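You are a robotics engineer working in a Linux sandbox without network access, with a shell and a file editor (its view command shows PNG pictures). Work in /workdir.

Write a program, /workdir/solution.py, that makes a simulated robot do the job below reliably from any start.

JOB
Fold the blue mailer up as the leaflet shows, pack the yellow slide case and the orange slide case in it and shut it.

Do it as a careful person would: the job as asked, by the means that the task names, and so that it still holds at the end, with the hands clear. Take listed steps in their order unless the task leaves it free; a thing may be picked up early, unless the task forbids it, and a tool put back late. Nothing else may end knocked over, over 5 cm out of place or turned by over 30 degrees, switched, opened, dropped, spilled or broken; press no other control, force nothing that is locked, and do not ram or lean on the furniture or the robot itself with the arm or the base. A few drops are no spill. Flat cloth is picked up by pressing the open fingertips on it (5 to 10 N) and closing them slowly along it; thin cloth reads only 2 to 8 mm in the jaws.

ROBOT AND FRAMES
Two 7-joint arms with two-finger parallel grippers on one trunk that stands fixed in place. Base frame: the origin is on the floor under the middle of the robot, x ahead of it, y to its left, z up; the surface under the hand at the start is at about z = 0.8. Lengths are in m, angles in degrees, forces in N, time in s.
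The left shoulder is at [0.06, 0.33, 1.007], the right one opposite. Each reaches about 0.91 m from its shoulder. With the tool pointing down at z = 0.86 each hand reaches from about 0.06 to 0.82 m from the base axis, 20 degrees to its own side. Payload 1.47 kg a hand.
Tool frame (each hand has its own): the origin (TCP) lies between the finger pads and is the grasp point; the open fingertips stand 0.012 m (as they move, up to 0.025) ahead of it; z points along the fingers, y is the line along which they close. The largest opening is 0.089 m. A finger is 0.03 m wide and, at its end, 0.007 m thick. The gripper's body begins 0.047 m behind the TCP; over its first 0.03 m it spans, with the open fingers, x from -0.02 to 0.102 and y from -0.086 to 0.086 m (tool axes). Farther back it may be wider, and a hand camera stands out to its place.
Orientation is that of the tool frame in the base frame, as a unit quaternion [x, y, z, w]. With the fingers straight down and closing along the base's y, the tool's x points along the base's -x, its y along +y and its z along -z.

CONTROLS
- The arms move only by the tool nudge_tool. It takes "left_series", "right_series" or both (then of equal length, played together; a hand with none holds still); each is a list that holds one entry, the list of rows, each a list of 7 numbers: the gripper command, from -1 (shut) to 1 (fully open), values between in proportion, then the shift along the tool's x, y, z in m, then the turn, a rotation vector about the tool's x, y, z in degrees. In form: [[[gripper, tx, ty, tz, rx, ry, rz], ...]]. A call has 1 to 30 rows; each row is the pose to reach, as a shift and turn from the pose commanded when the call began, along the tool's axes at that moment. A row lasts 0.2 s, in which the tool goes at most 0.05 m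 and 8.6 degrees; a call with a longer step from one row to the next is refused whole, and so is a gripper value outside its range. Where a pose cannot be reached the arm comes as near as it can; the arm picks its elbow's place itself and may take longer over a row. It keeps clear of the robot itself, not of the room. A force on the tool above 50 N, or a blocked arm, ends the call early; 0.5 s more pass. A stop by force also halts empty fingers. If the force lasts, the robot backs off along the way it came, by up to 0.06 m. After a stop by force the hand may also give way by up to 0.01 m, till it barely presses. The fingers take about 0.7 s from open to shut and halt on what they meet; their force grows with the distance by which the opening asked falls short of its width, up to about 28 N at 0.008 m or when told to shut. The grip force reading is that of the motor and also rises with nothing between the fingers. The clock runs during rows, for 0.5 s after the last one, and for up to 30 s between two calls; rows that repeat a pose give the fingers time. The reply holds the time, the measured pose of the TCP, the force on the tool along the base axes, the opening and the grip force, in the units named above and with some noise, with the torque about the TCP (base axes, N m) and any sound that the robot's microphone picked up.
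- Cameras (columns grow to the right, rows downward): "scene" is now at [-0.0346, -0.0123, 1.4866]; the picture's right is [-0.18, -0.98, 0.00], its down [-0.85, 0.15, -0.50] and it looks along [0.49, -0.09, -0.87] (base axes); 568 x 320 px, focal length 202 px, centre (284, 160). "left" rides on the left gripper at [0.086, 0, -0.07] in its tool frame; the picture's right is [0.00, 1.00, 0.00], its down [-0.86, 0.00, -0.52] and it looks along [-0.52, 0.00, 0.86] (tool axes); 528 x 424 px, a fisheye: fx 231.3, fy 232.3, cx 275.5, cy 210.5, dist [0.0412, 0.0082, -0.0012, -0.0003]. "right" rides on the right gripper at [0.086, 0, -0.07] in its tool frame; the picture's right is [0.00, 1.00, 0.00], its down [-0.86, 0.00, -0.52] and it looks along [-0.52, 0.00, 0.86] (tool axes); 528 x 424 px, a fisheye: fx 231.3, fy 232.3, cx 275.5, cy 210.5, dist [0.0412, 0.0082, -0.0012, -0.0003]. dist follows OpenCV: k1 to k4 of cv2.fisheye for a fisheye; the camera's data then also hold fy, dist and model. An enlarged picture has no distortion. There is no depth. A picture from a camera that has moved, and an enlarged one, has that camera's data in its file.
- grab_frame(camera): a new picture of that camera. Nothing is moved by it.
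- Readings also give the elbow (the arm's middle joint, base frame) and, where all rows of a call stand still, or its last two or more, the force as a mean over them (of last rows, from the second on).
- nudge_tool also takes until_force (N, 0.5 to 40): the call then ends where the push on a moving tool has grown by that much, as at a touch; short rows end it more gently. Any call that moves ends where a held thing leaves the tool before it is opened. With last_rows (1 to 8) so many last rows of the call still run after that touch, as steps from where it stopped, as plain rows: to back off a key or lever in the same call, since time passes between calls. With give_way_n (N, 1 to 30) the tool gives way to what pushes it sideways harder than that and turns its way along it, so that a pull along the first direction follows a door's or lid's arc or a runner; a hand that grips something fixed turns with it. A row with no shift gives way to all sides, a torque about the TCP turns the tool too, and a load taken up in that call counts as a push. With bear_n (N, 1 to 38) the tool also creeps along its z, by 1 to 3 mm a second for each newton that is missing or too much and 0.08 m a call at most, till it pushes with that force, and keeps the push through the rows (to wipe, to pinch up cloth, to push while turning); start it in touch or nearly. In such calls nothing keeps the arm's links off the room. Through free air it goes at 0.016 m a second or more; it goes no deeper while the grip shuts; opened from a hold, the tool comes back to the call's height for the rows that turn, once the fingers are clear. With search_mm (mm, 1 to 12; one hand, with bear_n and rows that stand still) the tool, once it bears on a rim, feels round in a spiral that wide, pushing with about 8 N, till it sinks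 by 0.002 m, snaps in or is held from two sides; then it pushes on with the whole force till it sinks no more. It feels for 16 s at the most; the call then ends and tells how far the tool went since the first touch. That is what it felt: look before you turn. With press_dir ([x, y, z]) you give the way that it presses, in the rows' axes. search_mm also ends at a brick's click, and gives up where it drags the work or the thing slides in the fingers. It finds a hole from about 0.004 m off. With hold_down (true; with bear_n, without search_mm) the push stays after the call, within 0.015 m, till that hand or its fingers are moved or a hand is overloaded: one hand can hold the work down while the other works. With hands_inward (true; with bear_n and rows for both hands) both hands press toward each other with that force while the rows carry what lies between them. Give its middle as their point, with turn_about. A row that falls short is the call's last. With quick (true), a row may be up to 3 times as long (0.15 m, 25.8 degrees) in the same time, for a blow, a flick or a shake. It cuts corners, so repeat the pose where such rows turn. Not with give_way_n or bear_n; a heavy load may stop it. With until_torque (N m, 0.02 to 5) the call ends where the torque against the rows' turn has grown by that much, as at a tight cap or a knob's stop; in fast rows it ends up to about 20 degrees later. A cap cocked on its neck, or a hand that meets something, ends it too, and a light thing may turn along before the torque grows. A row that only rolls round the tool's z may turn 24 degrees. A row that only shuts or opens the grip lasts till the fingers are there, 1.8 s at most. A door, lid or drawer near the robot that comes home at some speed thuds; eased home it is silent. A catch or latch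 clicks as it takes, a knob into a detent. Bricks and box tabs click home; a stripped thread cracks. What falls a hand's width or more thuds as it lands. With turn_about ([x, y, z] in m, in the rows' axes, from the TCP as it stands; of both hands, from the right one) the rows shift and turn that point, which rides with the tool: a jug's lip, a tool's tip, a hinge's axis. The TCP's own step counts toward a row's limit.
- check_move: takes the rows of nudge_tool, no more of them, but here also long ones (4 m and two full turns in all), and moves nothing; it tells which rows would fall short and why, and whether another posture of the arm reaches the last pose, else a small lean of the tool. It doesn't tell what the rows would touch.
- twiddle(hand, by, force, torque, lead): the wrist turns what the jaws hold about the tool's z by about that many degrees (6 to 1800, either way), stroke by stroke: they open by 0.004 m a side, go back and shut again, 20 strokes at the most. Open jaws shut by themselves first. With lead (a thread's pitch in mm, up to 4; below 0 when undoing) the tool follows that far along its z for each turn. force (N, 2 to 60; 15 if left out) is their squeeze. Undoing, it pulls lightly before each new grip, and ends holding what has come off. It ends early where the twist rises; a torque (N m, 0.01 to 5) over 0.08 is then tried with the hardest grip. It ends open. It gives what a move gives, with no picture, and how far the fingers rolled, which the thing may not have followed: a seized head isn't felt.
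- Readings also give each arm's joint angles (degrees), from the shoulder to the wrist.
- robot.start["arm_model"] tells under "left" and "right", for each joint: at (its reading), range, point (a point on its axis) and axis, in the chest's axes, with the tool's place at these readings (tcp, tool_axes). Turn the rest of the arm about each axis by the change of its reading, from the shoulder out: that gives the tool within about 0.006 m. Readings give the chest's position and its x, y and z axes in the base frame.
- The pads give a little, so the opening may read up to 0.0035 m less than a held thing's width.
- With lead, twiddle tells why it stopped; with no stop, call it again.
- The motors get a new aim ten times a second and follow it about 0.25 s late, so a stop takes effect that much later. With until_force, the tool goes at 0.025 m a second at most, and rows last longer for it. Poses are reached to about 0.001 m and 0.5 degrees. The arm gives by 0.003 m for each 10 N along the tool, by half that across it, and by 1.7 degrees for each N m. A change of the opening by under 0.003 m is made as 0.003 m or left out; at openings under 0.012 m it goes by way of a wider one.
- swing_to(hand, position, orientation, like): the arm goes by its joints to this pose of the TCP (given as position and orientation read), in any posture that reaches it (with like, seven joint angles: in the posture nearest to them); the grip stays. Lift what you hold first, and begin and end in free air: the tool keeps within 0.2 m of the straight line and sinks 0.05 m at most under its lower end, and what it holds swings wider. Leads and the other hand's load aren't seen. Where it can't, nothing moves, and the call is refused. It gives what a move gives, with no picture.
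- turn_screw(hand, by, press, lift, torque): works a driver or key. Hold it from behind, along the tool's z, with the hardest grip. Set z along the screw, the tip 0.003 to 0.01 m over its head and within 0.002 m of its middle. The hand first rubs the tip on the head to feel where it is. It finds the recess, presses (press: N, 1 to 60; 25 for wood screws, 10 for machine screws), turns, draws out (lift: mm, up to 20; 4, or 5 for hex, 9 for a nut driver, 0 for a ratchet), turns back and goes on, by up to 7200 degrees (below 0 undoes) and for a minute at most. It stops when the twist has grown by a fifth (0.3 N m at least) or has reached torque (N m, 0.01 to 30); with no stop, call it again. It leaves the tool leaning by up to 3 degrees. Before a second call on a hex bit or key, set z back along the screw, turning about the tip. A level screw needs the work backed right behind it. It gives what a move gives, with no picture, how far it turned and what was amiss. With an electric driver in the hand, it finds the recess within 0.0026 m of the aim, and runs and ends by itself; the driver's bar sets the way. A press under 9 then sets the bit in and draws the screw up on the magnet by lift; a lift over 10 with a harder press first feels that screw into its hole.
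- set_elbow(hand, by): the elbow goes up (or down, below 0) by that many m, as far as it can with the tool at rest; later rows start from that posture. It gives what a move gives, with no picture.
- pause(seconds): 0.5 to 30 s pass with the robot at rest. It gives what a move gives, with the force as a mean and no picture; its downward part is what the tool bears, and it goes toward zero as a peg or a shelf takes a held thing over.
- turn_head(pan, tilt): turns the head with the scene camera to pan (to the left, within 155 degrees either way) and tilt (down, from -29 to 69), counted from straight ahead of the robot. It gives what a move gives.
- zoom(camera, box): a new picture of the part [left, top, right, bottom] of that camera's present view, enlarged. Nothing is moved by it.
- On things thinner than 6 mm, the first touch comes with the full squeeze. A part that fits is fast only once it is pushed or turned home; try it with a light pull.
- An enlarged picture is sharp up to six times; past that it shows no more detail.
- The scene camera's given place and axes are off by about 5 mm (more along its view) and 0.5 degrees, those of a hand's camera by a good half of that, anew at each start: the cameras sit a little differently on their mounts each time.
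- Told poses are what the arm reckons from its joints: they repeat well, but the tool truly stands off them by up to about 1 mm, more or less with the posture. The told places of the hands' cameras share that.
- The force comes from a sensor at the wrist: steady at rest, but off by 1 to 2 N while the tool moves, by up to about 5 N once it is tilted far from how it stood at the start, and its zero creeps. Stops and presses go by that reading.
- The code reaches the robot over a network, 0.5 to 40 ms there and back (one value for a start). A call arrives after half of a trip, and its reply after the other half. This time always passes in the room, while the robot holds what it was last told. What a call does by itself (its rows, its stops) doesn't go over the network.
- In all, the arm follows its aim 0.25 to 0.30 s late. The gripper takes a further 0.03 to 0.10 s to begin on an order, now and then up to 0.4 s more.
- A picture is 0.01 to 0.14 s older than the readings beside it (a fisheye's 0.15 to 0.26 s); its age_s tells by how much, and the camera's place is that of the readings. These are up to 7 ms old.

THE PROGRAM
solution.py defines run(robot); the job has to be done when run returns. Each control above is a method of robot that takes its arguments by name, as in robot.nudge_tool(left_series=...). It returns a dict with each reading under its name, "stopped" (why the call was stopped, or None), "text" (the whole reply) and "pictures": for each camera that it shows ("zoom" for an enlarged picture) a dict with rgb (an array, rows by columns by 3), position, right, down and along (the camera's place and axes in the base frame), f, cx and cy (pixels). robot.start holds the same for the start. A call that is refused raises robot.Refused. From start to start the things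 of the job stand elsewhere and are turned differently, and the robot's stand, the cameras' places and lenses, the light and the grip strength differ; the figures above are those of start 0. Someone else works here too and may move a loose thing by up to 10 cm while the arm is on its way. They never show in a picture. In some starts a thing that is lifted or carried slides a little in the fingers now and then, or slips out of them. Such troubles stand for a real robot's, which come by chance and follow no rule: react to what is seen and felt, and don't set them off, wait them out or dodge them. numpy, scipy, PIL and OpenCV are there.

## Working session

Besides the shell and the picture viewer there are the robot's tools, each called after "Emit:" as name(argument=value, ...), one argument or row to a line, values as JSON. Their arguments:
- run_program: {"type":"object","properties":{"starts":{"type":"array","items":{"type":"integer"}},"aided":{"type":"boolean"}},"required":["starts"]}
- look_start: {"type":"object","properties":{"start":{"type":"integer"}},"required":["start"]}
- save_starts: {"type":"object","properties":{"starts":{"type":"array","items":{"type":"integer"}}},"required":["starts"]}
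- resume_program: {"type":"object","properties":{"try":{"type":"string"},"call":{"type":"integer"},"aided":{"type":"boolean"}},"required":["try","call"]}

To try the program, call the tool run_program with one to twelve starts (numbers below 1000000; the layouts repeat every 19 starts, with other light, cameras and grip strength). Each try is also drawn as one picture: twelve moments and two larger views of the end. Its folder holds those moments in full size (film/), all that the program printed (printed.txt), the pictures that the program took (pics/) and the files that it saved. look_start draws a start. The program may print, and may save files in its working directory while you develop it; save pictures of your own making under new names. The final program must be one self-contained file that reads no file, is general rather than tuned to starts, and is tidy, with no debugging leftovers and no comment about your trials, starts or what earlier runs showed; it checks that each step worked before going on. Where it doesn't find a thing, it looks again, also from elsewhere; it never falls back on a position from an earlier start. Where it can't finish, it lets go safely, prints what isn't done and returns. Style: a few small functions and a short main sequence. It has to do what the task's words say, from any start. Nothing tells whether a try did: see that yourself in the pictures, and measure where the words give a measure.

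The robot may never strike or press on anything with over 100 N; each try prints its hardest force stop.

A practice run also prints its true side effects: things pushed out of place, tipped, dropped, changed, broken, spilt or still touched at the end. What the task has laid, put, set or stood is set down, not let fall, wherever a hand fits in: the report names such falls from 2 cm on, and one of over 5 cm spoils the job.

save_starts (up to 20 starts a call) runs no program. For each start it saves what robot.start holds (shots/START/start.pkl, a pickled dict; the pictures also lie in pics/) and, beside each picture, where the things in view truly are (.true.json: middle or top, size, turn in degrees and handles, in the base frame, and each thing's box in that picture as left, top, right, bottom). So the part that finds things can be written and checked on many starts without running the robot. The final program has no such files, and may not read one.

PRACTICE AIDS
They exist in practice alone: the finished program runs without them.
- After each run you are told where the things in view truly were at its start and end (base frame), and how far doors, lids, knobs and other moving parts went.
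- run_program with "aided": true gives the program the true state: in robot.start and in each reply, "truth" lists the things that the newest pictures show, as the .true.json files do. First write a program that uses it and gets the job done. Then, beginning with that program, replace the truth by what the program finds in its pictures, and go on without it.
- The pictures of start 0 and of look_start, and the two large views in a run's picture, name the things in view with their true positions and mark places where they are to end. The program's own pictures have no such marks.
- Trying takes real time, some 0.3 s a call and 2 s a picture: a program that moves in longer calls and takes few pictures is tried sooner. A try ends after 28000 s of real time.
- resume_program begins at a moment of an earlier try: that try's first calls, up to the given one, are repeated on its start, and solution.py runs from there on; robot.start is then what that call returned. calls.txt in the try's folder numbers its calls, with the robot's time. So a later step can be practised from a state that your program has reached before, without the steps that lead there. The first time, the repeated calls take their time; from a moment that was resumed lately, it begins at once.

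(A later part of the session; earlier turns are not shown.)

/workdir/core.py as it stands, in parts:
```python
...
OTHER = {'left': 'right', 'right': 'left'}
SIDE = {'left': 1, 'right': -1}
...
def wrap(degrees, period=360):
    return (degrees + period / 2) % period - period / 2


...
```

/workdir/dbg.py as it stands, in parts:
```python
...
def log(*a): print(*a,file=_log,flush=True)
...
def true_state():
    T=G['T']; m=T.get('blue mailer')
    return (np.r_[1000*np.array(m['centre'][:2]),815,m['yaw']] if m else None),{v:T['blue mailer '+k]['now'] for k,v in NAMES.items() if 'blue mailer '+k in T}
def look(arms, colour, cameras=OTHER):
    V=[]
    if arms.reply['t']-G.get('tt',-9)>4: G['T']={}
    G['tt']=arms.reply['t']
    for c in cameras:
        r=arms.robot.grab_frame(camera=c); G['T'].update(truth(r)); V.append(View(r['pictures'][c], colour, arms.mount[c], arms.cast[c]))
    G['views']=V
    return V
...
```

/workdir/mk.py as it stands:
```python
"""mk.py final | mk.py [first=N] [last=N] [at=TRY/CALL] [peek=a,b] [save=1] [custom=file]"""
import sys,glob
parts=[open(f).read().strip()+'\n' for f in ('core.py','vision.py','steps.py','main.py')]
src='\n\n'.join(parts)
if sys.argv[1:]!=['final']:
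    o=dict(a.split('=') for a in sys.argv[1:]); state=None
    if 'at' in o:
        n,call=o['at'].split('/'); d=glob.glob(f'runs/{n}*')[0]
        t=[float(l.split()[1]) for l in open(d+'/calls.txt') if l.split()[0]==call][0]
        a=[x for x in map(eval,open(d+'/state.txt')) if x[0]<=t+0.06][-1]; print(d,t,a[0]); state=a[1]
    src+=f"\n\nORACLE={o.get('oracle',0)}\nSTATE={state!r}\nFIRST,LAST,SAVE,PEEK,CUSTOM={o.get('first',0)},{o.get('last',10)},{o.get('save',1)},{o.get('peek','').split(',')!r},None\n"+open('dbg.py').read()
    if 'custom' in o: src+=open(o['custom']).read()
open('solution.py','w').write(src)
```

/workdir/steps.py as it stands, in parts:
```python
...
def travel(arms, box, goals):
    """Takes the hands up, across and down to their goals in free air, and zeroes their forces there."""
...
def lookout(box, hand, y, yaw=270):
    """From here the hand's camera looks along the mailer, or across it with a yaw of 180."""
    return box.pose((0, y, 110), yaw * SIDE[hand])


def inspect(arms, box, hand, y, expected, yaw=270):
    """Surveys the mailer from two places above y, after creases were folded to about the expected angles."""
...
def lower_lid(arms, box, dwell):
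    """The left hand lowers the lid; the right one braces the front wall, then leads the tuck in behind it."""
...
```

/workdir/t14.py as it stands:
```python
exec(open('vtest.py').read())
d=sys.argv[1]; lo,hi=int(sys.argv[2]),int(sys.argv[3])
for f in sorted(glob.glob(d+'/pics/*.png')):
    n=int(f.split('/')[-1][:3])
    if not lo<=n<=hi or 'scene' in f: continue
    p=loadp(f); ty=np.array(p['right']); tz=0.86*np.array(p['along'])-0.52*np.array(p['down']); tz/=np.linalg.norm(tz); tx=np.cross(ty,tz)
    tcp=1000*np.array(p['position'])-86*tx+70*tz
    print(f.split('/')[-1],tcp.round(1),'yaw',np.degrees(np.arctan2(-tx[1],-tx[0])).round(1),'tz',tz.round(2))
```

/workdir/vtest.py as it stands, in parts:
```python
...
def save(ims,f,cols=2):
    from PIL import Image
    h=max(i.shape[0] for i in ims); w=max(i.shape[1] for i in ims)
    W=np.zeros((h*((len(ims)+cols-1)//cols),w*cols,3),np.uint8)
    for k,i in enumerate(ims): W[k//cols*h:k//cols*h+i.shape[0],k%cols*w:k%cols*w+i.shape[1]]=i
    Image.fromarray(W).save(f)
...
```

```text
truly, at the end (base frame, m): blue mailer middle [0.372, 0.149, 0.816], turned 1.0 degrees; blue mailer inside top [0.372, 0.15, 0.818], turned 1.0 degrees; blue mailer wall top middle [0.373, 0.075, 0.862], turned to 83.3 degrees (shut 90.0, open 0.0); blue mailer lid flap middle [0.373, 0.083, 0.842], turned to 87.5 degrees (shut 90.0, open 0.0); blue mailer front wall middle [0.373, 0.072, 0.839], turned to 89.4 degrees (shut 90.0, open 0.0); blue mailer inner wall middle [0.373, 0.079, 0.84], turned to 95.8 degrees (shut 90.0, open 0.0); blue mailer lid middle [0.372, 0.155, 0.861], turned to 92.3 degrees (shut 90.0, open 0.0); blue mailer back wall middle [0.371, 0.226, 0.839], turned to 88.2 degrees (shut 90.0, open 0.0); blue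 mailer left back ear middle [0.32, 0.222, 0.839], turned to 89.4 degrees (shut 90.0, open 0.0); blue mailer right back ear middle [0.423, 0.223, 0.839], turned to 89.4 degrees (shut 90.0, open 0.0); blue mailer left lid wing middle [0.304, 0.152, 0.844], turned to 102.0 degrees (shut 90.0, open 0.0); blue mailer right lid wing middle [0.441, 0.153, 0.844], turned to 101.8 degrees (shut 90.0, open 0.0); blue mailer left side middle [0.296, 0.148, 0.839], turned to 89.1 degrees (shut 90.0, open 0.0); blue mailer right side middle [0.449, 0.15, 0.839], turned to 89.1 degrees (shut 90.0, open 0.0); packing board middle [0.372, 0.183, 0.807], turned -89.0 degrees; mailer leaflet middle [0.63, 0.195, 0.933], turned -90.0 degrees
truly, parts that move: blue mailer back wall turns from 90 (shut) to 0 (open) degrees: -0 at the start, -0.1 to 90.6 on the way, 88.2 at the end; blue mailer left back ear turns from 90 (shut) to 0 (open) degrees: 0 at the start, -26.4 to 148.3 on the way, 89.4 at the end; blue mailer left side turns from 90 (shut) to 0 (open) degrees: 0 at the start, 0 to 145.5 on the way, 89.1 at the end; blue mailer lid turns from 90 (shut) to 0 (open) degrees: 0 at the start, 0 to 92.3 on the way, 92.3 at the end; blue mailer right back ear turns from 90 (shut) to 0 (open) degrees: 0 at the start, -24.2 to 146 on the way, 89.4 at the end; blue mailer right side turns from 90 (shut) to 0 (open) degrees: 0 at the start, 0 to 144.7 on the way, 89.1 at the end; blue mailer left lid wing turns from 90 (shut) to 0 (open) degrees: 0 at the start, 0 to 172 on the way, 102 at the end; blue mailer front wall turns from 90 (shut) to 0 (open) degrees: -0 at the start, -0 to 90.7 on the way, 89.4 at the end

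start 240: the program ran to its end; ended at 747 s after 358 calls; force stops 0; side effects: none; picture: runs/068_start240/film.png
truly, at the start (base frame, m): blue mailer middle [0.38, 0.168, 0.816], turned 0.0 degrees; yellow slide case middle [0.312, -0.09, 0.824], turned 0.0 degrees; blue mailer inside top [0.38, 0.17, 0.818], turned 0.0 degrees; orange slide case middle [0.442, -0.124, 0.824], turned -166.0 degrees; blue mailer back wall middle [0.38, 0.268, 0.816], turned to -0.0 degrees (shut 90.0, open 0.0); blue mailer lid middle [0.38, 0.362, 0.816], turned to 0.0 degrees (shut 90.0, open 0.0); blue mailer left back ear middle [0.281, 0.267, 0.816], turned to 0.0 degrees (shut 90.0, open 0.0); blue mailer right back ear middle [0.479, 0.267, 0.816], turned to 0.0 degrees (shut 90.0, open 0.0); packing board middle [0.38, 0.195, 0.807], turned -90.0 degrees; blue mailer left lid wing middle [0.291, 0.365, 0.816], turned to 0.0 degrees (shut 90.0, open 0.0); blue mailer right lid wing middle [0.469, 0.365, 0.816], turned to 0.0 degrees (shut 90.0, open 0.0); blue mailer left side middle [0.281, 0.168, 0.816], turned to 0.0 degrees (shut 90.0, open 0.0); blue mailer right side middle [0.479, 0.168, 0.816], turned to 0.0 degrees (shut 90.0, open 0.0); blue mailer lid flap middle [0.38, 0.451, 0.816], turned to 0.0 degrees (shut 90.0, open 0.0); mailer leaflet middle [0.63, 0.195, 0.933], turned -90.0 degrees; blue mailer inner wall middle [0.38, 0.018, 0.816], turned to 0.0 degrees (shut 90.0, open 0.0)
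truly, at the end (base frame, m): blue mailer middle [0.383, 0.165, 0.816], turned -2.0 degrees; blue mailer inside top [0.383, 0.167, 0.818], turned -2.0 degrees; blue mailer wall top middle [0.38, 0.092, 0.862], turned to 80.9 degrees (shut 90.0, open 0.0); blue mailer lid flap middle [0.381, 0.1, 0.842], turned to 86.7 degrees (shut 90.0, open 0.0); blue mailer front wall middle [0.38, 0.088, 0.839], turned to 89.4 degrees (shut 90.0, open 0.0); blue mailer inner wall middle [0.38, 0.096, 0.84], turned to 98.0 degrees (shut 90.0, open 0.0); blue mailer lid middle [0.383, 0.172, 0.861], turned to 92.9 degrees (shut 90.0, open 0.0); blue mailer back wall middle [0.386, 0.243, 0.839], turned to 87.6 degrees (shut 90.0, open 0.0); blue mailer left back ear middle [0.334, 0.24, 0.839], turned to 89.4 degrees (shut 90.0, open 0.0); blue mailer right back ear middle [0.437, 0.237, 0.839], turned to 89.4 degrees (shut 90.0, open 0.0); blue mailer left lid wing middle [0.315, 0.172, 0.844], turned to 101.9 degrees (shut 90.0, open 0.0); blue mailer right lid wing middle [0.451, 0.167, 0.844], turned to 101.8 degrees (shut 90.0, open 0.0); blue mailer left side middle [0.306, 0.168, 0.839], turned to 89.2 degrees (shut 90.0, open 0.0); blue mailer right side middle [0.46, 0.163, 0.839], turned to 89.2 degrees (shut 90.0, open 0.0); packing board middle [0.38, 0.195, 0.807], turned -90.0 degrees; mailer leaflet middle [0.63, 0.195, 0.933], turned -90.0 degrees
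truly, parts that move: blue mailer back wall turns from 90 (shut) to 0 (open) degrees: -0 at the start, -0.1 to 90.5 on the way, 87.6 at the end; blue mailer lid turns from 90 (shut) to 0 (open) degrees: 0 at the start, 0 to 92.9 on the way, 92.9 at the end; blue mailer left back ear turns from 90 (shut) to 0 (open) degrees: 0 at the start, -14.2 to 146.5 on the way, 89.4 at the end; blue mailer right back ear turns from 90 (shut) to 0 (open) degrees: 0 at the start, -20.3 to 146.6 on the way, 89.4 at the end; blue mailer left lid wing turns from 90 (shut) to 0 (open) degrees: 0 at the start, 0 to 172 on the way, 101.9 at the end; blue mailer right lid wing turns from 90 (shut) to 0 (open) degrees: 0 at the start, 0 to 172 on the way, 101.8 at the end; blue mailer left side turns from 90 (shut) to 0 (open) degrees: 0 at the start, 0 to 141.2 on the way, 89.2 at the end; blue mailer right side turns from 90 (shut) to 0 (open) degrees: 0 at the start, 0 to 143.2 on the way, 89.2 at the end

start 243: the program ran to its end; ended at 808 s after 386 calls; force stops 0; side effects: none; picture: runs/068_start243/film.png
truly, at the start (base frame, m): blue mailer middle [0.33, 0.118, 0.816], turned 0.0 degrees; yellow slide case middle [0.275, -0.132, 0.824], turned 164.0 degrees; blue mailer inside top [0.33, 0.12, 0.818], turned 0.0 degrees; orange slide case middle [0.398, -0.14, 0.824], turned 0.0 degrees; blue mailer back wall middle [0.33, 0.218, 0.816], turned to -0.0 degrees (shut 90.0, open 0.0); packing board middle [0.33, 0.145, 0.807], turned -90.0 degrees; blue mailer right side middle [0.429, 0.118, 0.816], turned to 0.0 degrees (shut 90.0, open 0.0); blue mailer right back ear middle [0.429, 0.217, 0.816], turned to 0.0 degrees (shut 90.0, open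 0.0); blue mailer left side middle [0.231, 0.118, 0.816], turned to 0.0 degrees (shut 90.0, open 0.0); mailer leaflet middle [0.595, 0.146, 0.933], turned -90.0 degrees; blue mailer front wall middle [0.33, 0.019, 0.816], turned to -0.0 degrees (shut 90.0, open 0.0); blue mailer left back ear middle [0.231, 0.217, 0.816], turned to 0.0 degrees (shut 90.0, open 0.0); blue mailer right front ear middle [0.429, 0.017, 0.816], turned to -0.0 degrees (shut 90.0, open 0.0); blue mailer lid middle [0.33, 0.312, 0.816], turned to 0.0 degrees (shut 90.0, open 0.0); blue mailer wall top middle [0.33, -0.007, 0.816], turned to 0.0 degrees (shut 90.0, open 0.0); blue mailer right lid wing middle [0.419, 0.314, 0.816], turned to 0.0 degrees (shut 90.0, open 0.0)
truly, at the end (base frame, m): blue mailer middle [0.363, 0.111, 0.816], turned -1.0 degrees; blue mailer inside top [0.363, 0.113, 0.818], turned -1.0 degrees; blue mailer wall top middle [0.362, 0.038, 0.862], turned to 80.2 degrees (shut 90.0, open 0.0); blue mailer lid flap middle [0.362, 0.046, 0.843], turned to 86.7 degrees (shut 90.0, open 0.0); blue mailer front wall middle [0.362, 0.034, 0.839], turned to 89.4 degrees (shut 90.0, open 0.0); blue mailer inner wall middle [0.362, 0.041, 0.84], turned to 98.8 degrees (shut 90.0, open 0.0); blue mailer lid middle [0.363, 0.118, 0.861], turned to 92.8 degrees (shut 90.0, open 0.0); blue mailer back wall middle [0.364, 0.189, 0.839], turned to 87.3 degrees (shut 90.0, open 0.0); blue mailer left back ear middle [0.312, 0.185, 0.839], turned to 89.3 degrees (shut 90.0, open 0.0); blue mailer right back ear middle [0.415, 0.184, 0.839], turned to 89.3 degrees (shut 90.0, open 0.0); blue mailer left lid wing middle [0.294, 0.116, 0.845], turned to 100.6 degrees (shut 90.0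, open 0.0); blue mailer right lid wing middle [0.431, 0.114, 0.845], turned to 101.5 degrees (shut 90.0, open 0.0); blue mailer left side middle [0.286, 0.112, 0.839], turned to 89.1 degrees (shut 90.0, open 0.0); blue mailer right side middle [0.44, 0.11, 0.839], turned to 89.1 degrees (shut 90.0, open 0.0); packing board middle [0.33, 0.145, 0.807], turned -90.0 degrees; mailer leaflet middle [0.595, 0.146, 0.933], turned -90.0 degrees
truly, parts that move: blue mailer back wall turns from 90 (shut) to 0 (open) degrees: -0 at the start, -0.1 to 90.6 on the way, 87.3 at the end; blue mailer right side turns from 90 (shut) to 0 (open) degrees: 0 at the start, 0 to 140.7 on the way, 89.1 at the end; blue mailer right back ear turns from 90 (shut) to 0 (open) degrees: 0 at the start, -13 to 147.2 on the way, 89.3 at the end; blue mailer left side turns from 90 (shut) to 0 (open) degrees: 0 at the start, 0 to 143.7 on the way, 89.1 at the end; blue mailer front wall turns from 90 (shut) to 0 (open) degrees: -0 at the start, -0 to 90.7 on the way, 89.4 at the end; blue mailer left back ear turns from 90 (shut) to 0 (open) degrees: 0 at the start, -21.6 to 147.7 on the way, 89.3 at the end; blue mailer right front ear turns from 90 (shut) to 0 (open) degrees: -0 at the start, -13.1 to 147.7 on the way, 89.6 at the end; blue mailer lid turns from 90 (shut) to 0 (open) degrees: 0 at the start, 0 to 92.8 on the way, 92.8 at the end

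start 244: the program ran to its end; ended at 762 s after 366 calls; force stops 0; side effects: none; picture: runs/068_start244/film.png
truly, at the start (base frame, m): blue mailer middle [0.372, 0.158, 0.816], turned -1.0 degrees; yellow slide case middle [0.3, -0.1, 0.824], turned -1.0 degrees; blue mailer inside top [0.372, 0.16, 0.818], turned -1.0 degrees; orange slide case middle [0.436, -0.101, 0.824], turned -1.0 degrees; blue mailer back wall middle [0.373, 0.257, 0.816], turned to -0.0 degrees (shut 90.0, open 0.0); blue mailer left back ear middle [0.274, 0.258, 0.816], turned to 0.0 degrees (shut 90.0, open 0.0); blue mailer left side middle [0.272, 0.159, 0.816], turned to 0.0 degrees (shut 90.0, open 0.0); packing board middle [0.372, 0.185, 0.807], turned -91.0 degrees; blue mailer inner wall middle [0.37, 0.007, 0.816], turned to 0.0 degrees (shut 90.0, open 0.0); blue mailer wall top middle [0.37, 0.033, 0.816], turned to 0.0 degrees (shut 90.0, open 0.0); blue mailer lid middle [0.374, 0.351, 0.816], turned to 0.0 degrees (shut 90.0, open 0.0); blue mailer left lid wing middle [0.285, 0.355, 0.816], turned to 0.0 degrees (shut 90.0, open 0.0); blue mailer right back ear middle [0.472, 0.255, 0.816], turned to 0.0 degrees (shut 90.0, open 0.0); blue mailer right side middle [0.471, 0.157, 0.816], turned to 0.0 degrees (shut 90.0, open 0.0); blue mailer front wall middle [0.37, 0.059, 0.816], turned to -0.0 degrees (shut 90.0, open 0.0); blue mailer left front ear middle [0.271, 0.057, 0.816], turned to -0.0 degrees (shut 90.0, open 0.0)
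truly, at the end (base frame, m): blue mailer middle [0.373, 0.157, 0.816], turned -1.0 degrees; blue mailer inside top [0.373, 0.159, 0.818], turned -1.0 degrees; blue mailer wall top middle [0.372, 0.084, 0.862], turned to 80.8 degrees (shut 90.0, open 0.0); blue mailer lid flap middle [0.372, 0.092, 0.843], turned to 86.8 degrees (shut 90.0, open 0.0); blue mailer front wall middle [0.372, 0.081, 0.839], turned to 89.4 degrees (shut 90.0, open 0.0); blue mailer inner wall middle [0.372, 0.088, 0.84], turned to 98.2 degrees (shut 90.0, open 0.0); blue mailer lid middle [0.374, 0.164, 0.861], turned to 92.7 degrees (shut 90.0, open 0.0); blue mailer back wall middle [0.375, 0.235, 0.839], turned to 87.3 degrees (shut 90.0, open 0.0); blue mailer left back ear middle [0.324, 0.232, 0.839], turned to 89.5 degrees (shut 90.0, open 0.0); blue mailer right back ear middle [0.427, 0.23, 0.839], turned to 89.5 degrees (shut 90.0, open 0.0); blue mailer left lid wing middle [0.305, 0.163, 0.845], turned to 101.8 degrees (shut 90.0, open 0.0); blue mailer right lid wing middle [0.442, 0.16, 0.845], turned to 101.7 degrees (shut 90.0, open 0.0); blue mailer left side middle [0.297, 0.159, 0.839], turned to 89.1 degrees (shut 90.0, open 0.0); blue mailer right side middle [0.45, 0.155, 0.839], turned to 89.1 degrees (shut 90.0, open 0.0); packing board middle [0.372, 0.185, 0.807], turned -91.0 degrees; mailer leaflet middle [0.63, 0.195, 0.933], turned -90.0 degrees
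truly, parts that move: blue mailer back wall turns from 90 (shut) to 0 (open) degrees: -0 at the start, -0.1 to 90.5 on the way, 87.3 at the end; blue mailer left back ear turns from 90 (shut) to 0 (open) degrees: 0 at the start, -21.2 to 148.7 on the way, 89.5 at the end; blue mailer left side turns from 90 (shut) to 0 (open) degrees: 0 at the start, 0 to 143.6 on the way, 89.1 at the end; blue mailer inner wall turns from 90 (shut) to 0 (open) degrees: 0 at the start, 0 to 110.6 on the way, 98.2 at the end; blue mailer wall top turns from 90 (shut) to 0 (open) degrees: 0 at the start, 0 to 98.3 on the way, 80.8 at the end; blue mailer lid turns from 90 (shut) to 0 (open) degrees: 0 at the start, 0 to 92.7 on the way, 92.7 at the end; blue mailer left lid wing turns from 90 (shut) to 0 (open) degrees: 0 at the start, 0 to 172 on the way, 101.8 at the end; blue mailer right back ear turns from 90 (shut) to 0 (open) degrees: 0 at the start, -22.3 to 145.3 on the way, 89.5 at the end

start 247: the program ran to its end; ended at 748 s after 372 calls; force stops 0; side effects: none; picture: runs/068_start247/film.png
truly, at the start (base frame, m): blue mailer middle [0.33, 0.018, 0.816], turned 0.0 degrees; yellow slide case middle [0.262, -0.24, 0.824], turned 0.0 degrees; blue mailer inside top [0.33, 0.02, 0.818], turned 0.0 degrees; orange slide case middle [0.396, -0.299, 0.823], turned 24.0 degrees; blue mailer right back ear middle [0.429, 0.117, 0.816], turned to 0.0 degrees (shut 90.0, open 0.0); blue mailer right side middle [0.429, 0.018, 0.816], turned to -0.0 degrees (shut 90.0, open 0.0); blue mailer back wall middle [0.33, 0.118, 0.816], turned to -0.0 degrees (shut 90.0, open 0.0); mailer leaflet middle [0.58, 0.045, 0.933], turned -90.0 degrees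; packing board middle [0.33, 0.045, 0.807], turned -90.0 degrees; blue mailer right lid wing middle [0.419, 0.215, 0.816], turned to 0.0 degrees (shut 90.0, open 0.0); blue mailer lid middle [0.33, 0.212, 0.816], turned to 0.0 degrees (shut 90.0, open 0.0); blue mailer left back ear middle [0.231, 0.117, 0.816], turned to 0.0 degrees (shut 90.0, open 0.0); blue mailer right front ear middle [0.429, -0.083, 0.816], turned to -0.0 degrees (shut 90.0, open 0.0); blue mailer front wall middle [0.33, -0.081, 0.816], turned to -0.0 degrees (shut 90.0, open 0.0); blue mailer left side middle [0.231, 0.018, 0.816], turned to -0.0 degrees (shut 90.0, open 0.0); blue mailer wall top middle [0.33, -0.107, 0.816], turned to 0.0 degrees (shut 90.0, open 0.0)
truly, at the end (base frame, m): blue mailer middle [0.361, 0.016, 0.816], turned -3.0 degrees; blue mailer inside top [0.361, 0.018, 0.818], turned -3.0 degrees; blue mailer wall top middle [0.358, -0.057, 0.862], turned to 81.1 degrees (shut 90.0, open 0.0); blue mailer front wall middle [0.358, -0.061, 0.839], turned to 89.4 degrees (shut 90.0, open 0.0); blue mailer inner wall middle [0.358, -0.053, 0.84], turned to 97.9 degrees (shut 90.0, open 0.0); blue mailer lid flap middle [0.359, -0.049, 0.841], turned to 87.2 degrees (shut 90.0, open 0.0); blue mailer lid middle [0.362, 0.022, 0.86], turned to 92.6 degrees (shut 90.0, open 0.0); blue mailer back wall middle [0.365, 0.093, 0.839], turned to 88.3 degrees (shut 90.0, open 0.0); blue mailer left back ear middle [0.313, 0.092, 0.839], turned to 89.4 degrees (shut 90.0, open 0.0); blue mailer right back ear middle [0.416, 0.087, 0.839], turned to 89.4 degrees (shut 90.0, open 0.0); blue mailer right lid wing middle [0.43, 0.017, 0.844], turned to 102.2 degrees (shut 90.0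, open 0.0); blue mailer left lid wing middle [0.293, 0.023, 0.844], turned to 102.7 degrees (shut 90.0, open 0.0); blue mailer right side middle [0.438, 0.013, 0.839], turned to 89.2 degrees (shut 90.0, open 0.0); blue mailer left side middle [0.285, 0.02, 0.839], turned to 89.2 degrees (shut 90.0, open 0.0); packing board middle [0.33, 0.045, 0.807], turned -90.0 degrees; mailer leaflet middle [0.58, 0.045, 0.933], turned -90.0 degrees
truly, parts that move: blue mailer right back ear turns from 90 (shut) to 0 (open) degrees: 0 at the start, -23.1 to 146.8 on the way, 89.4 at the end; blue mailer right side turns from 90 (shut) to 0 (open) degrees: -0 at the start, -0 to 144.3 on the way, 89.2 at the end; blue mailer back wall turns from 90 (shut) to 0 (open) degrees: -0 at the start, -0.1 to 90.5 on the way, 88.3 at the end; blue mailer right lid wing turns from 90 (shut) to 0 (open) degrees: 0 at the start, 0 to 172 on the way, 102.2 at the end; blue mailer lid turns from 90 (shut) to 0 (open) degrees: 0 at the start, 0 to 92.6 on the way, 92.6 at the end; blue mailer left back ear turns from 90 (shut) to 0 (open) degrees: 0 at the start, -24.6 to 147.2 on the way, 89.4 at the end; blue mailer right front ear turns from 90 (shut) to 0 (open) degrees: -0 at the start, -23.1 to 147.7 on the way, 89.6 at the end; blue mailer front wall turns from 90 (shut) to 0 (open) degrees: -0 at the start, -0 to 90.7 on the way, 89.4 at the end

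start 249: the program ran to its end; ended at 788 s after 385 calls; force stops 0; side effects: none; picture: runs/068_start249/film.png
truly, at the start (base frame, m): blue mailer middle [0.473, 0.166, 0.816], turned 0.0 degrees; yellow slide case middle [0.421, -0.11, 0.824], turned -92.0 degrees; blue mailer inside top [0.473, 0.168, 0.818], turned 0.0 degrees; orange slide case middle [0.537, -0.156, 0.822], turned 51.0 degrees; blue mailer left back ear middle [0.373, 0.264, 0.816], turned to 0.0 degrees (shut 90.0, open 0.0); blue mailer back wall middle [0.472, 0.266, 0.816], turned to -0.0 degrees (shut 90.0, open 0.0); blue mailer left side middle [0.374, 0.166, 0.816], turned to 0.0 degrees (shut 90.0, open 0.0); blue mailer left lid wing middle [0.383, 0.362, 0.816], turned to 0.0 degrees (shut 90.0, open 0.0); packing board middle [0.473, 0.193, 0.807], turned -90.0 degrees; blue mailer lid middle [0.472, 0.36, 0.816], turned to 0.0 degrees (shut 90.0, open 0.0); map sheet middle [0.45, -0.53, 0.8], its own corners [[0.555, -0.381, 0.8], [0.345, -0.381, 0.8], [0.345, -0.678, 0.8], [0.555, -0.678, 0.8]], 100% lying open; blue mailer right back ear middle [0.571, 0.266, 0.816], turned to 0.0 degrees (shut 90.0, open 0.0); blue mailer left front ear middle [0.374, 0.064, 0.816], turned to -0.0 degrees (shut 90.0, open 0.0); blue mailer right side middle [0.572, 0.167, 0.816], turned to 0.0 degrees (shut 90.0, open 0.0); blue mailer front wall middle [0.473, 0.067, 0.816], turned to -0.0 degrees (shut 90.0, open 0.0); blue mailer right lid wing middle [0.561, 0.363, 0.816], turned to 0.0 degrees (shut 90.0, open 0.0)
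truly, at the end (base frame, m): blue mailer middle [0.472, 0.166, 0.816], turned 0.0 degrees; blue mailer inside top [0.472, 0.167, 0.818], turned 0.0 degrees; blue mailer wall top middle [0.471, 0.092, 0.862], turned to 80.6 degrees (shut 90.0, open 0.0); blue mailer lid flap middle [0.471, 0.1, 0.843], turned to 87.0 degrees (shut 90.0, open 0.0); blue mailer front wall middle [0.471, 0.089, 0.839], turned to 89.4 degrees (shut 90.0, open 0.0); blue mailer inner wall middle [0.471, 0.096, 0.84], turned to 98.4 degrees (shut 90.0, open 0.0); blue mailer lid middle [0.472, 0.173, 0.861], turned to 92.6 degrees (shut 90.0, open 0.0); blue mailer back wall middle [0.472, 0.243, 0.839], turned to 87.5 degrees (shut 90.0, open 0.0); blue mailer left back ear middle [0.42, 0.239, 0.839], turned to 89.3 degrees (shut 90.0, open 0.0); blue mailer right back ear middle [0.523, 0.239, 0.839], turned to 89.3 degrees (shut 90.0, open 0.0); blue mailer left lid wing middle [0.403, 0.17, 0.845], turned to 101.8 degrees (shut 90.0, open 0.0); blue mailer right lid wing middle [0.54, 0.169, 0.845], turned to 101.7 degrees (shut 90.0, open 0.0); blue mailer left side middle [0.395, 0.166, 0.839], turned to 89.1 degrees (shut 90.0, open 0.0); blue mailer right side middle [0.548, 0.165, 0.839], turned to 89.1 degrees (shut 90.0, open 0.0); packing board middle [0.473, 0.193, 0.807], turned -90.0 degrees; mailer leaflet middle [0.73, 0.195, 0.933], turned -90.0 degrees
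truly, parts that move: blue mailer left back ear turns from 90 (shut) to 0 (open) degrees: 0 at the start, -25.2 to 146.5 on the way, 89.3 at the end; blue mailer back wall turns from 90 (shut) to 0 (open) degrees: -0 at the start, -0.1 to 90.6 on the way, 87.5 at the end; blue mailer left side turns from 90 (shut) to 0 (open) degrees: 0 at the start, 0 to 145 on the way, 89.1 at the end; blue mailer left lid wing turns from 90 (shut) to 0 (open) degrees: 0 at the start, 0 to 172 on the way, 101.8 at the end; blue mailer lid turns from 90 (shut) to 0 (open) degrees: 0 at the start, 0 to 92.6 on the way, 92.6 at the end; blue mailer right back ear turns from 90 (shut) to 0 (open) degrees: 0 at the start, -16.9 to 146 on the way, 89.3 at the end; blue mailer left front ear turns from 90 (shut) to 0 (open) degrees: -0 at the start, -25.2 to 148.1 on the way, 90.8 at the end; blue mailer right side turns from 90 (shut) to 0 (open) degrees: 0 at the start, 0 to 142 on the way, 89.1 at the end

start 256: the program ran to its end; ended at 808 s after 371 calls; force stops 0; side effects: none; picture: runs/068_start256/film.png
truly, at the start (base frame, m): blue mailer middle [0.38, 0.168, 0.816], turned 0.0 degrees; yellow slide case middle [0.313, -0.122, 0.824], turned 83.0 degrees; blue mailer inside top [0.38, 0.17, 0.818], turned 0.0 degrees; orange slide case middle [0.436, -0.152, 0.822], turned -19.0 degrees; blue mailer inner wall middle [0.38, 0.018, 0.816], turned to 0.0 degrees (shut 90.0, open 0.0); blue mailer wall top middle [0.38, 0.043, 0.816], turned to 0.0 degrees (shut 90.0, open 0.0); blue mailer left side middle [0.281, 0.168, 0.816], turned to 0.0 degrees (shut 90.0, open 0.0); blue mailer left back ear middle [0.281, 0.267, 0.816], turned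 to 0.0 degrees (shut 90.0, open 0.0); blue mailer back wall middle [0.38, 0.268, 0.816], turned to -0.0 degrees (shut 90.0, open 0.0); packing board middle [0.38, 0.195, 0.807], turned -90.0 degrees; blue mailer front wall middle [0.38, 0.069, 0.816], turned to -0.0 degrees (shut 90.0, open 0.0); blue mailer right front ear middle [0.479, 0.067, 0.816], turned to -0.0 degrees (shut 90.0, open 0.0); blue mailer left front ear middle [0.281, 0.067, 0.816], turned to -0.0 degrees (shut 90.0, open 0.0); blue mailer left lid wing middle [0.291, 0.365, 0.816], turned to 0.0 degrees (shut 90.0, open 0.0); blue mailer lid middle [0.38, 0.362, 0.816], turned to 0.0 degrees (shut 90.0, open 0.0); blue mailer right side middle [0.479, 0.168, 0.816], turned to 0.0 degrees (shut 90.0, open 0.0)
truly, at the end (base frame, m): blue mailer middle [0.38, 0.154, 0.816], turned 0.0 degrees; blue mailer inside top [0.38, 0.156, 0.818], turned 0.0 degrees; blue mailer wall top middle [0.379, 0.08, 0.862], turned to 80.0 degrees (shut 90.0, open 0.0); blue mailer lid flap middle [0.379, 0.089, 0.844], turned to 86.9 degrees (shut 90.0, open 0.0); blue mailer front wall middle [0.379, 0.077, 0.839], turned to 89.4 degrees (shut 90.0, open 0.0); blue mailer inner wall middle [0.379, 0.084, 0.84], turned to 99.0 degrees (shut 90.0, open 0.0); blue mailer lid middle [0.38, 0.161, 0.862], turned to 92.6 degrees (shut 90.0, open 0.0); blue mailer back wall middle [0.38, 0.232, 0.839], turned to 87.2 degrees (shut 90.0, open 0.0); blue mailer left back ear middle [0.328, 0.227, 0.839], turned to 89.3 degrees (shut 90.0, open 0.0); blue mailer right back ear middle [0.431, 0.227, 0.839], turned to 89.3 degrees (shut 90.0, open 0.0); blue mailer left lid wing middle [0.31, 0.158, 0.845], turned to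 98.8 degrees (shut 90.0, open 0.0); blue mailer right lid wing middle [0.448, 0.158, 0.845], turned to 101.3 degrees (shut 90.0, open 0.0); blue mailer left side middle [0.303, 0.154, 0.839], turned to 89.1 degrees (shut 90.0, open 0.0); blue mailer right side middle [0.456, 0.154, 0.839], turned to 89.1 degrees (shut 90.0, open 0.0); packing board middle [0.38, 0.195, 0.807], turned -90.0 degrees; mailer leaflet middle [0.63, 0.195, 0.933], turned -90.0 degrees
truly, parts that move: blue mailer inner wall turns from 90 (shut) to 0 (open) degrees: 0 at the start, 0 to 110.6 on the way, 99 at the end; blue mailer wall top turns from 90 (shut) to 0 (open) degrees: 0 at the start, 0 to 98.2 on the way, 80 at the end; blue mailer left side turns from 90 (shut) to 0 (open) degrees: 0 at the start, 0 to 141.1 on the way, 89.1 at the end; blue mailer left back ear turns from 90 (shut) to 0 (open) degrees: 0 at the start, -14.6 to 149.4 on the way, 89.3 at the end; blue mailer back wall turns from 90 (shut) to 0 (open) degrees: -0 at the start, -0.1 to 90.5 on the way, 87.2 at the end; blue mailer front wall turns from 90 (shut) to 0 (open) degrees: -0 at the start, -0 to 90.6 on the way, 89.4 at the end; blue mailer right front ear turns from 90 (shut) to 0 (open) degrees: -0 at the start, -21.5 to 146.9 on the way, 89.6 at the end; blue mailer left front ear turns from 90 (shut) to 0 (open) degrees: -0 at the start, -14.6 to 149.5 on the way, 89.6 at the end
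```

```bash
cd /workdir; cmp solution.py old/final_068.py && echo same; cat runs/068_*/printed.txt | wc -c; python - <<'E'
import glob
from PIL import Image, ImageDraw
ds=sorted(glob.glob('runs/068_start*'))
W=Image.new('RGB',(6*260,4*230))
for i,d in enumerate(ds):
    fs=sorted(glob.glob(d+'/pics/*_right.png'),key=lambda f:int(f.split('/')[-1].split('_')[0]))
    for k,f in enumerate((fs[-5],fs[-2])):
        m=Image.open(f).convert('RGB').crop((95,20,455,338)).resize((260,230),Image.LANCZOS)
        ImageDraw.Draw(m).text((4,4),d[-3:],fill=(255,0,0))
        W.paste(m,((i%6)*260,((i//6)*2+k)*230))
W.save('m.png')
E
grep -n "#" solution.py | grep -v "# -----"; grep -nE "open\(|print|truth|pickle" solution.py
```

```text
same
0
18:EAR_SPLAY = -15  # Folding a side far over bends its ears outward.
119:            if stop:  # A stop makes both hands' measured poses their aims, so a holding hand must press anew.
174:# Panels of the blank: parent, direction away from the crease, distance of the crease, outline.
732:    if box.place[0] < 355:  # The left arm cannot fold up tightly enough to reach a wing just below its shoulder.
360:    """Scans the table for the footprint of the faces; gives x, y, z, yaw and the share that has the colour."""
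942:            print(f'Stopped: {reason}. Not done:', ', '.join(title for title, _ in STEPS[number:]))
```

View /workdir/m.png

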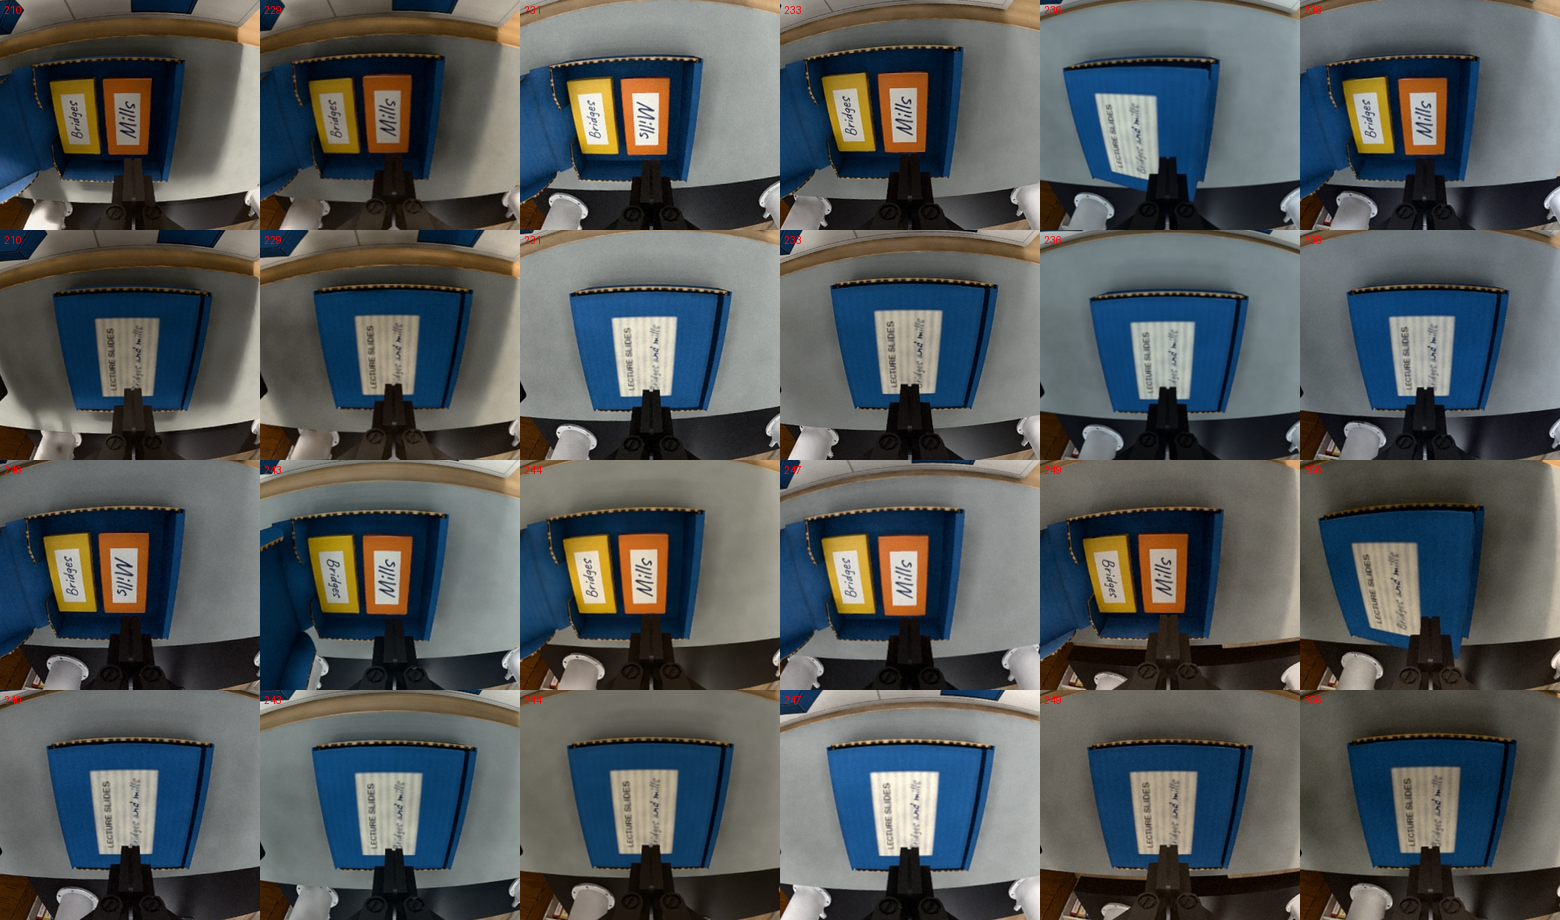

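```bash
cd /workdir && python - <<'E'
import glob
from PIL import Image, ImageDraw
W=Image.new('RGB',(5*310,4*274))
for i,d in enumerate(('runs/068_start236','runs/068_start256')):
    fs=sorted(glob.glob(d+'/pics/*_right.png'),key=lambda f:int(f.split('/')[-1].split('_')[0]))
    for k,f in enumerate(fs[-10:]):
        m=Image.open(f).convert('RGB').crop((95,20,455,338)).resize((310,274),Image.LANCZOS)
        ImageDraw.Draw(m).text((4,4),d[-3:]+' '+f.split('/')[-1][:3],fill=(255,0,0))
        W.paste(m,((k%5)*310,(i*2+k//5)*274))
W.save('m.png')
E
```

```text
(no output)
```

View /workdir/m.png

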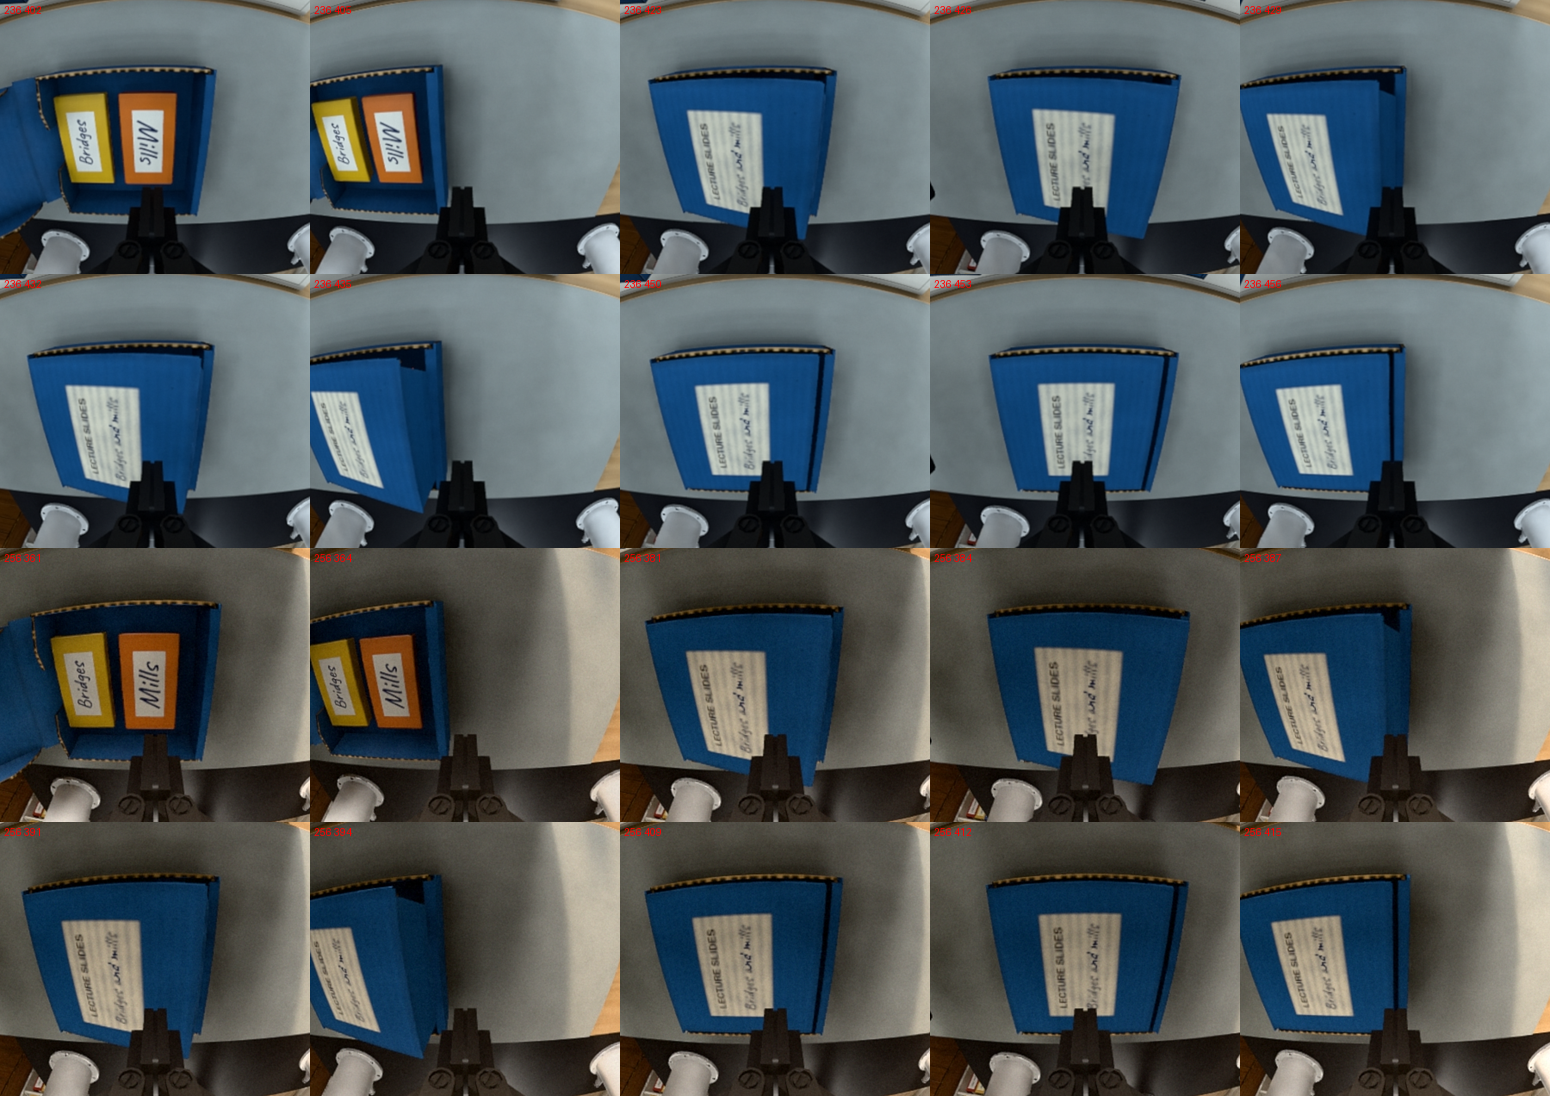

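```bash
cd /workdir; tail -62 runs/068_start236/calls.txt | tr '\n' ';'; echo; ls runs/068_start236/pics | grep right.png | tail -14 | tr '\n' ' '; python t14.py runs/068_start236 395 406; python recon.py runs/068_start236 "$(ls runs/068_start236/pics | grep right.png | tail -11 | head -3 | cut -c1-3 | paste -sd,)" "{**LOCKED,'near back ear':85,'far back ear':85,'back wall':50,'lid':10,'near wing':95,'far wing':95,'tuck':40}"
```

```text
349 700.7 s nudge_tool;350 702.2 s nudge_tool;351 703.4 s nudge_tool;352 704.7 s nudge_tool;353 705.8 s nudge_tool;354 705.9 s grab_frame;355 707.5 s nudge_tool;356 708.6 s nudge_tool;357 708.6 s grab_frame;358 710.0 s nudge_tool;359 711.1 s nudge_tool;360 711.1 s grab_frame;361 721.2 s nudge_tool;362 722.7 s nudge_tool;363 724.6 s nudge_tool;364 730.8 s nudge_tool;365 732.9 s nudge_tool;366 737.3 s nudge_tool;367 738.6 s nudge_tool;368 740.6 s nudge_tool;369 741.5 s nudge_tool;370 742.8 s nudge_tool;371 751.3 s pause;372 752.3 s nudge_tool;373 755.9 s nudge_tool;374 759.2 s nudge_tool;375 760.3 s nudge_tool;376 760.3 s grab_frame;377 761.5 s nudge_tool;378 762.6 s nudge_tool;379 762.6 s grab_frame;380 764.0 s nudge_tool;381 765.1 s nudge_tool;382 765.1 s grab_frame;383 771.9 s nudge_tool;384 773.0 s nudge_tool;385 773.0 s grab_frame;386 774.4 s nudge_tool;387 775.5 s nudge_tool;388 775.5 s grab_frame;389 784.4 s nudge_tool;390 785.9 s nudge_tool;391 787.9 s nudge_tool;392 794.0 s nudge_tool;393 796.1 s nudge_tool;394 800.5 s nudge_tool;395 801.8 s nudge_tool;396 803.7 s nudge_tool;397 805.6 s nudge_tool;398 822.1 s pause;399 826.0 s nudge_tool;400 829.3 s nudge_tool;401 830.5 s nudge_tool;402 830.5 s grab_frame;403 831.6 s nudge_tool;404 832.8 s nudge_tool;405 832.8 s grab_frame;406 834.1 s nudge_tool;407 835.2 s nudge_tool;408 835.2 s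 grab_frame;409 842.5 s nudge_tool;410 844.5 s nudge_tool;
384_right.png 390_right.png 392_right.png 399_right.png 402_right.png 405_right.png 423_right.png 426_right.png 429_right.png 432_right.png 435_right.png 450_right.png 453_right.png 456_right.png 399_right.png [380.8 134.9 950. ] yaw 179.9 tz [ 0. -0. -1.]
402_right.png [380.5 105.7 950.2] yaw 179.9 tz [ 0. -0. -1.]
405_right.png [380.   35.6 950.2] yaw 179.9 tz [ 0. -0. -1.]
['s/001_left.png', '/002_right.png', '/003_scene.png', 's/008_left.png', '/009_right.png', 's/013_left.png', '/014_right.png', 's/019_left.png', '/020_right.png']
[ 3.8065e+02  1.1923e+02  8.1450e+02 -1.0000e-01 -1.3700e+00 -9.8000e-01
  1.2200e+00  3.1000e-01 -1.0000e-01 -4.0000e-02  2.1200e+00 -1.1500e+00
 -3.7100e+00 -8.0000e-02  1.2000e-01  8.0000e-02] {'scene': array([1., 1., 1.]), 'left': array([0.98195876, 1.00515464, 1.0128866 ]), 'right': array([0.92010309, 1.02835052, 1.05154639])}
399 True [ 3.809e+02  1.331e+02  8.145e+02 -3.000e-01]
402 True [ 3.810e+02  1.327e+02  8.145e+02 -2.000e-01]
405 True [381.1 132.4 814.5  -0. ]
```

```bash
cd /workdir && cat > exp.py <<'E'
DWELL=8
def _x(arms,box):
    for h in OTHER: arms.aim[h][3]=180*SIDE[h]+wrap(arms.aim[h][3]-180)
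    inspect(arms, box, 'right', -30, {}, 180); log({k:round(v,1) for k,v in true_state()[1].items()})
    lower_lid(arms,box,DWELL)
    travel(arms, box, {'right': lookout(box, 'right', -30, 180)})
    for s in (0.5,5,10,30,30):
        arms.robot.pause(seconds=s); look(arms,'blue'); a=true_state()[1]; log(arms.reply['t'],{k:a.get(k) for k in ('back wall','lid','tuck','inner wall','near wing','far wing')})
CUSTOM=[('x',_x)]
E
python mk.py at=068_start236/353 custom=exp.py peek=lower_lid save=0
```

```text
runs/068_start236 705.8 0
```

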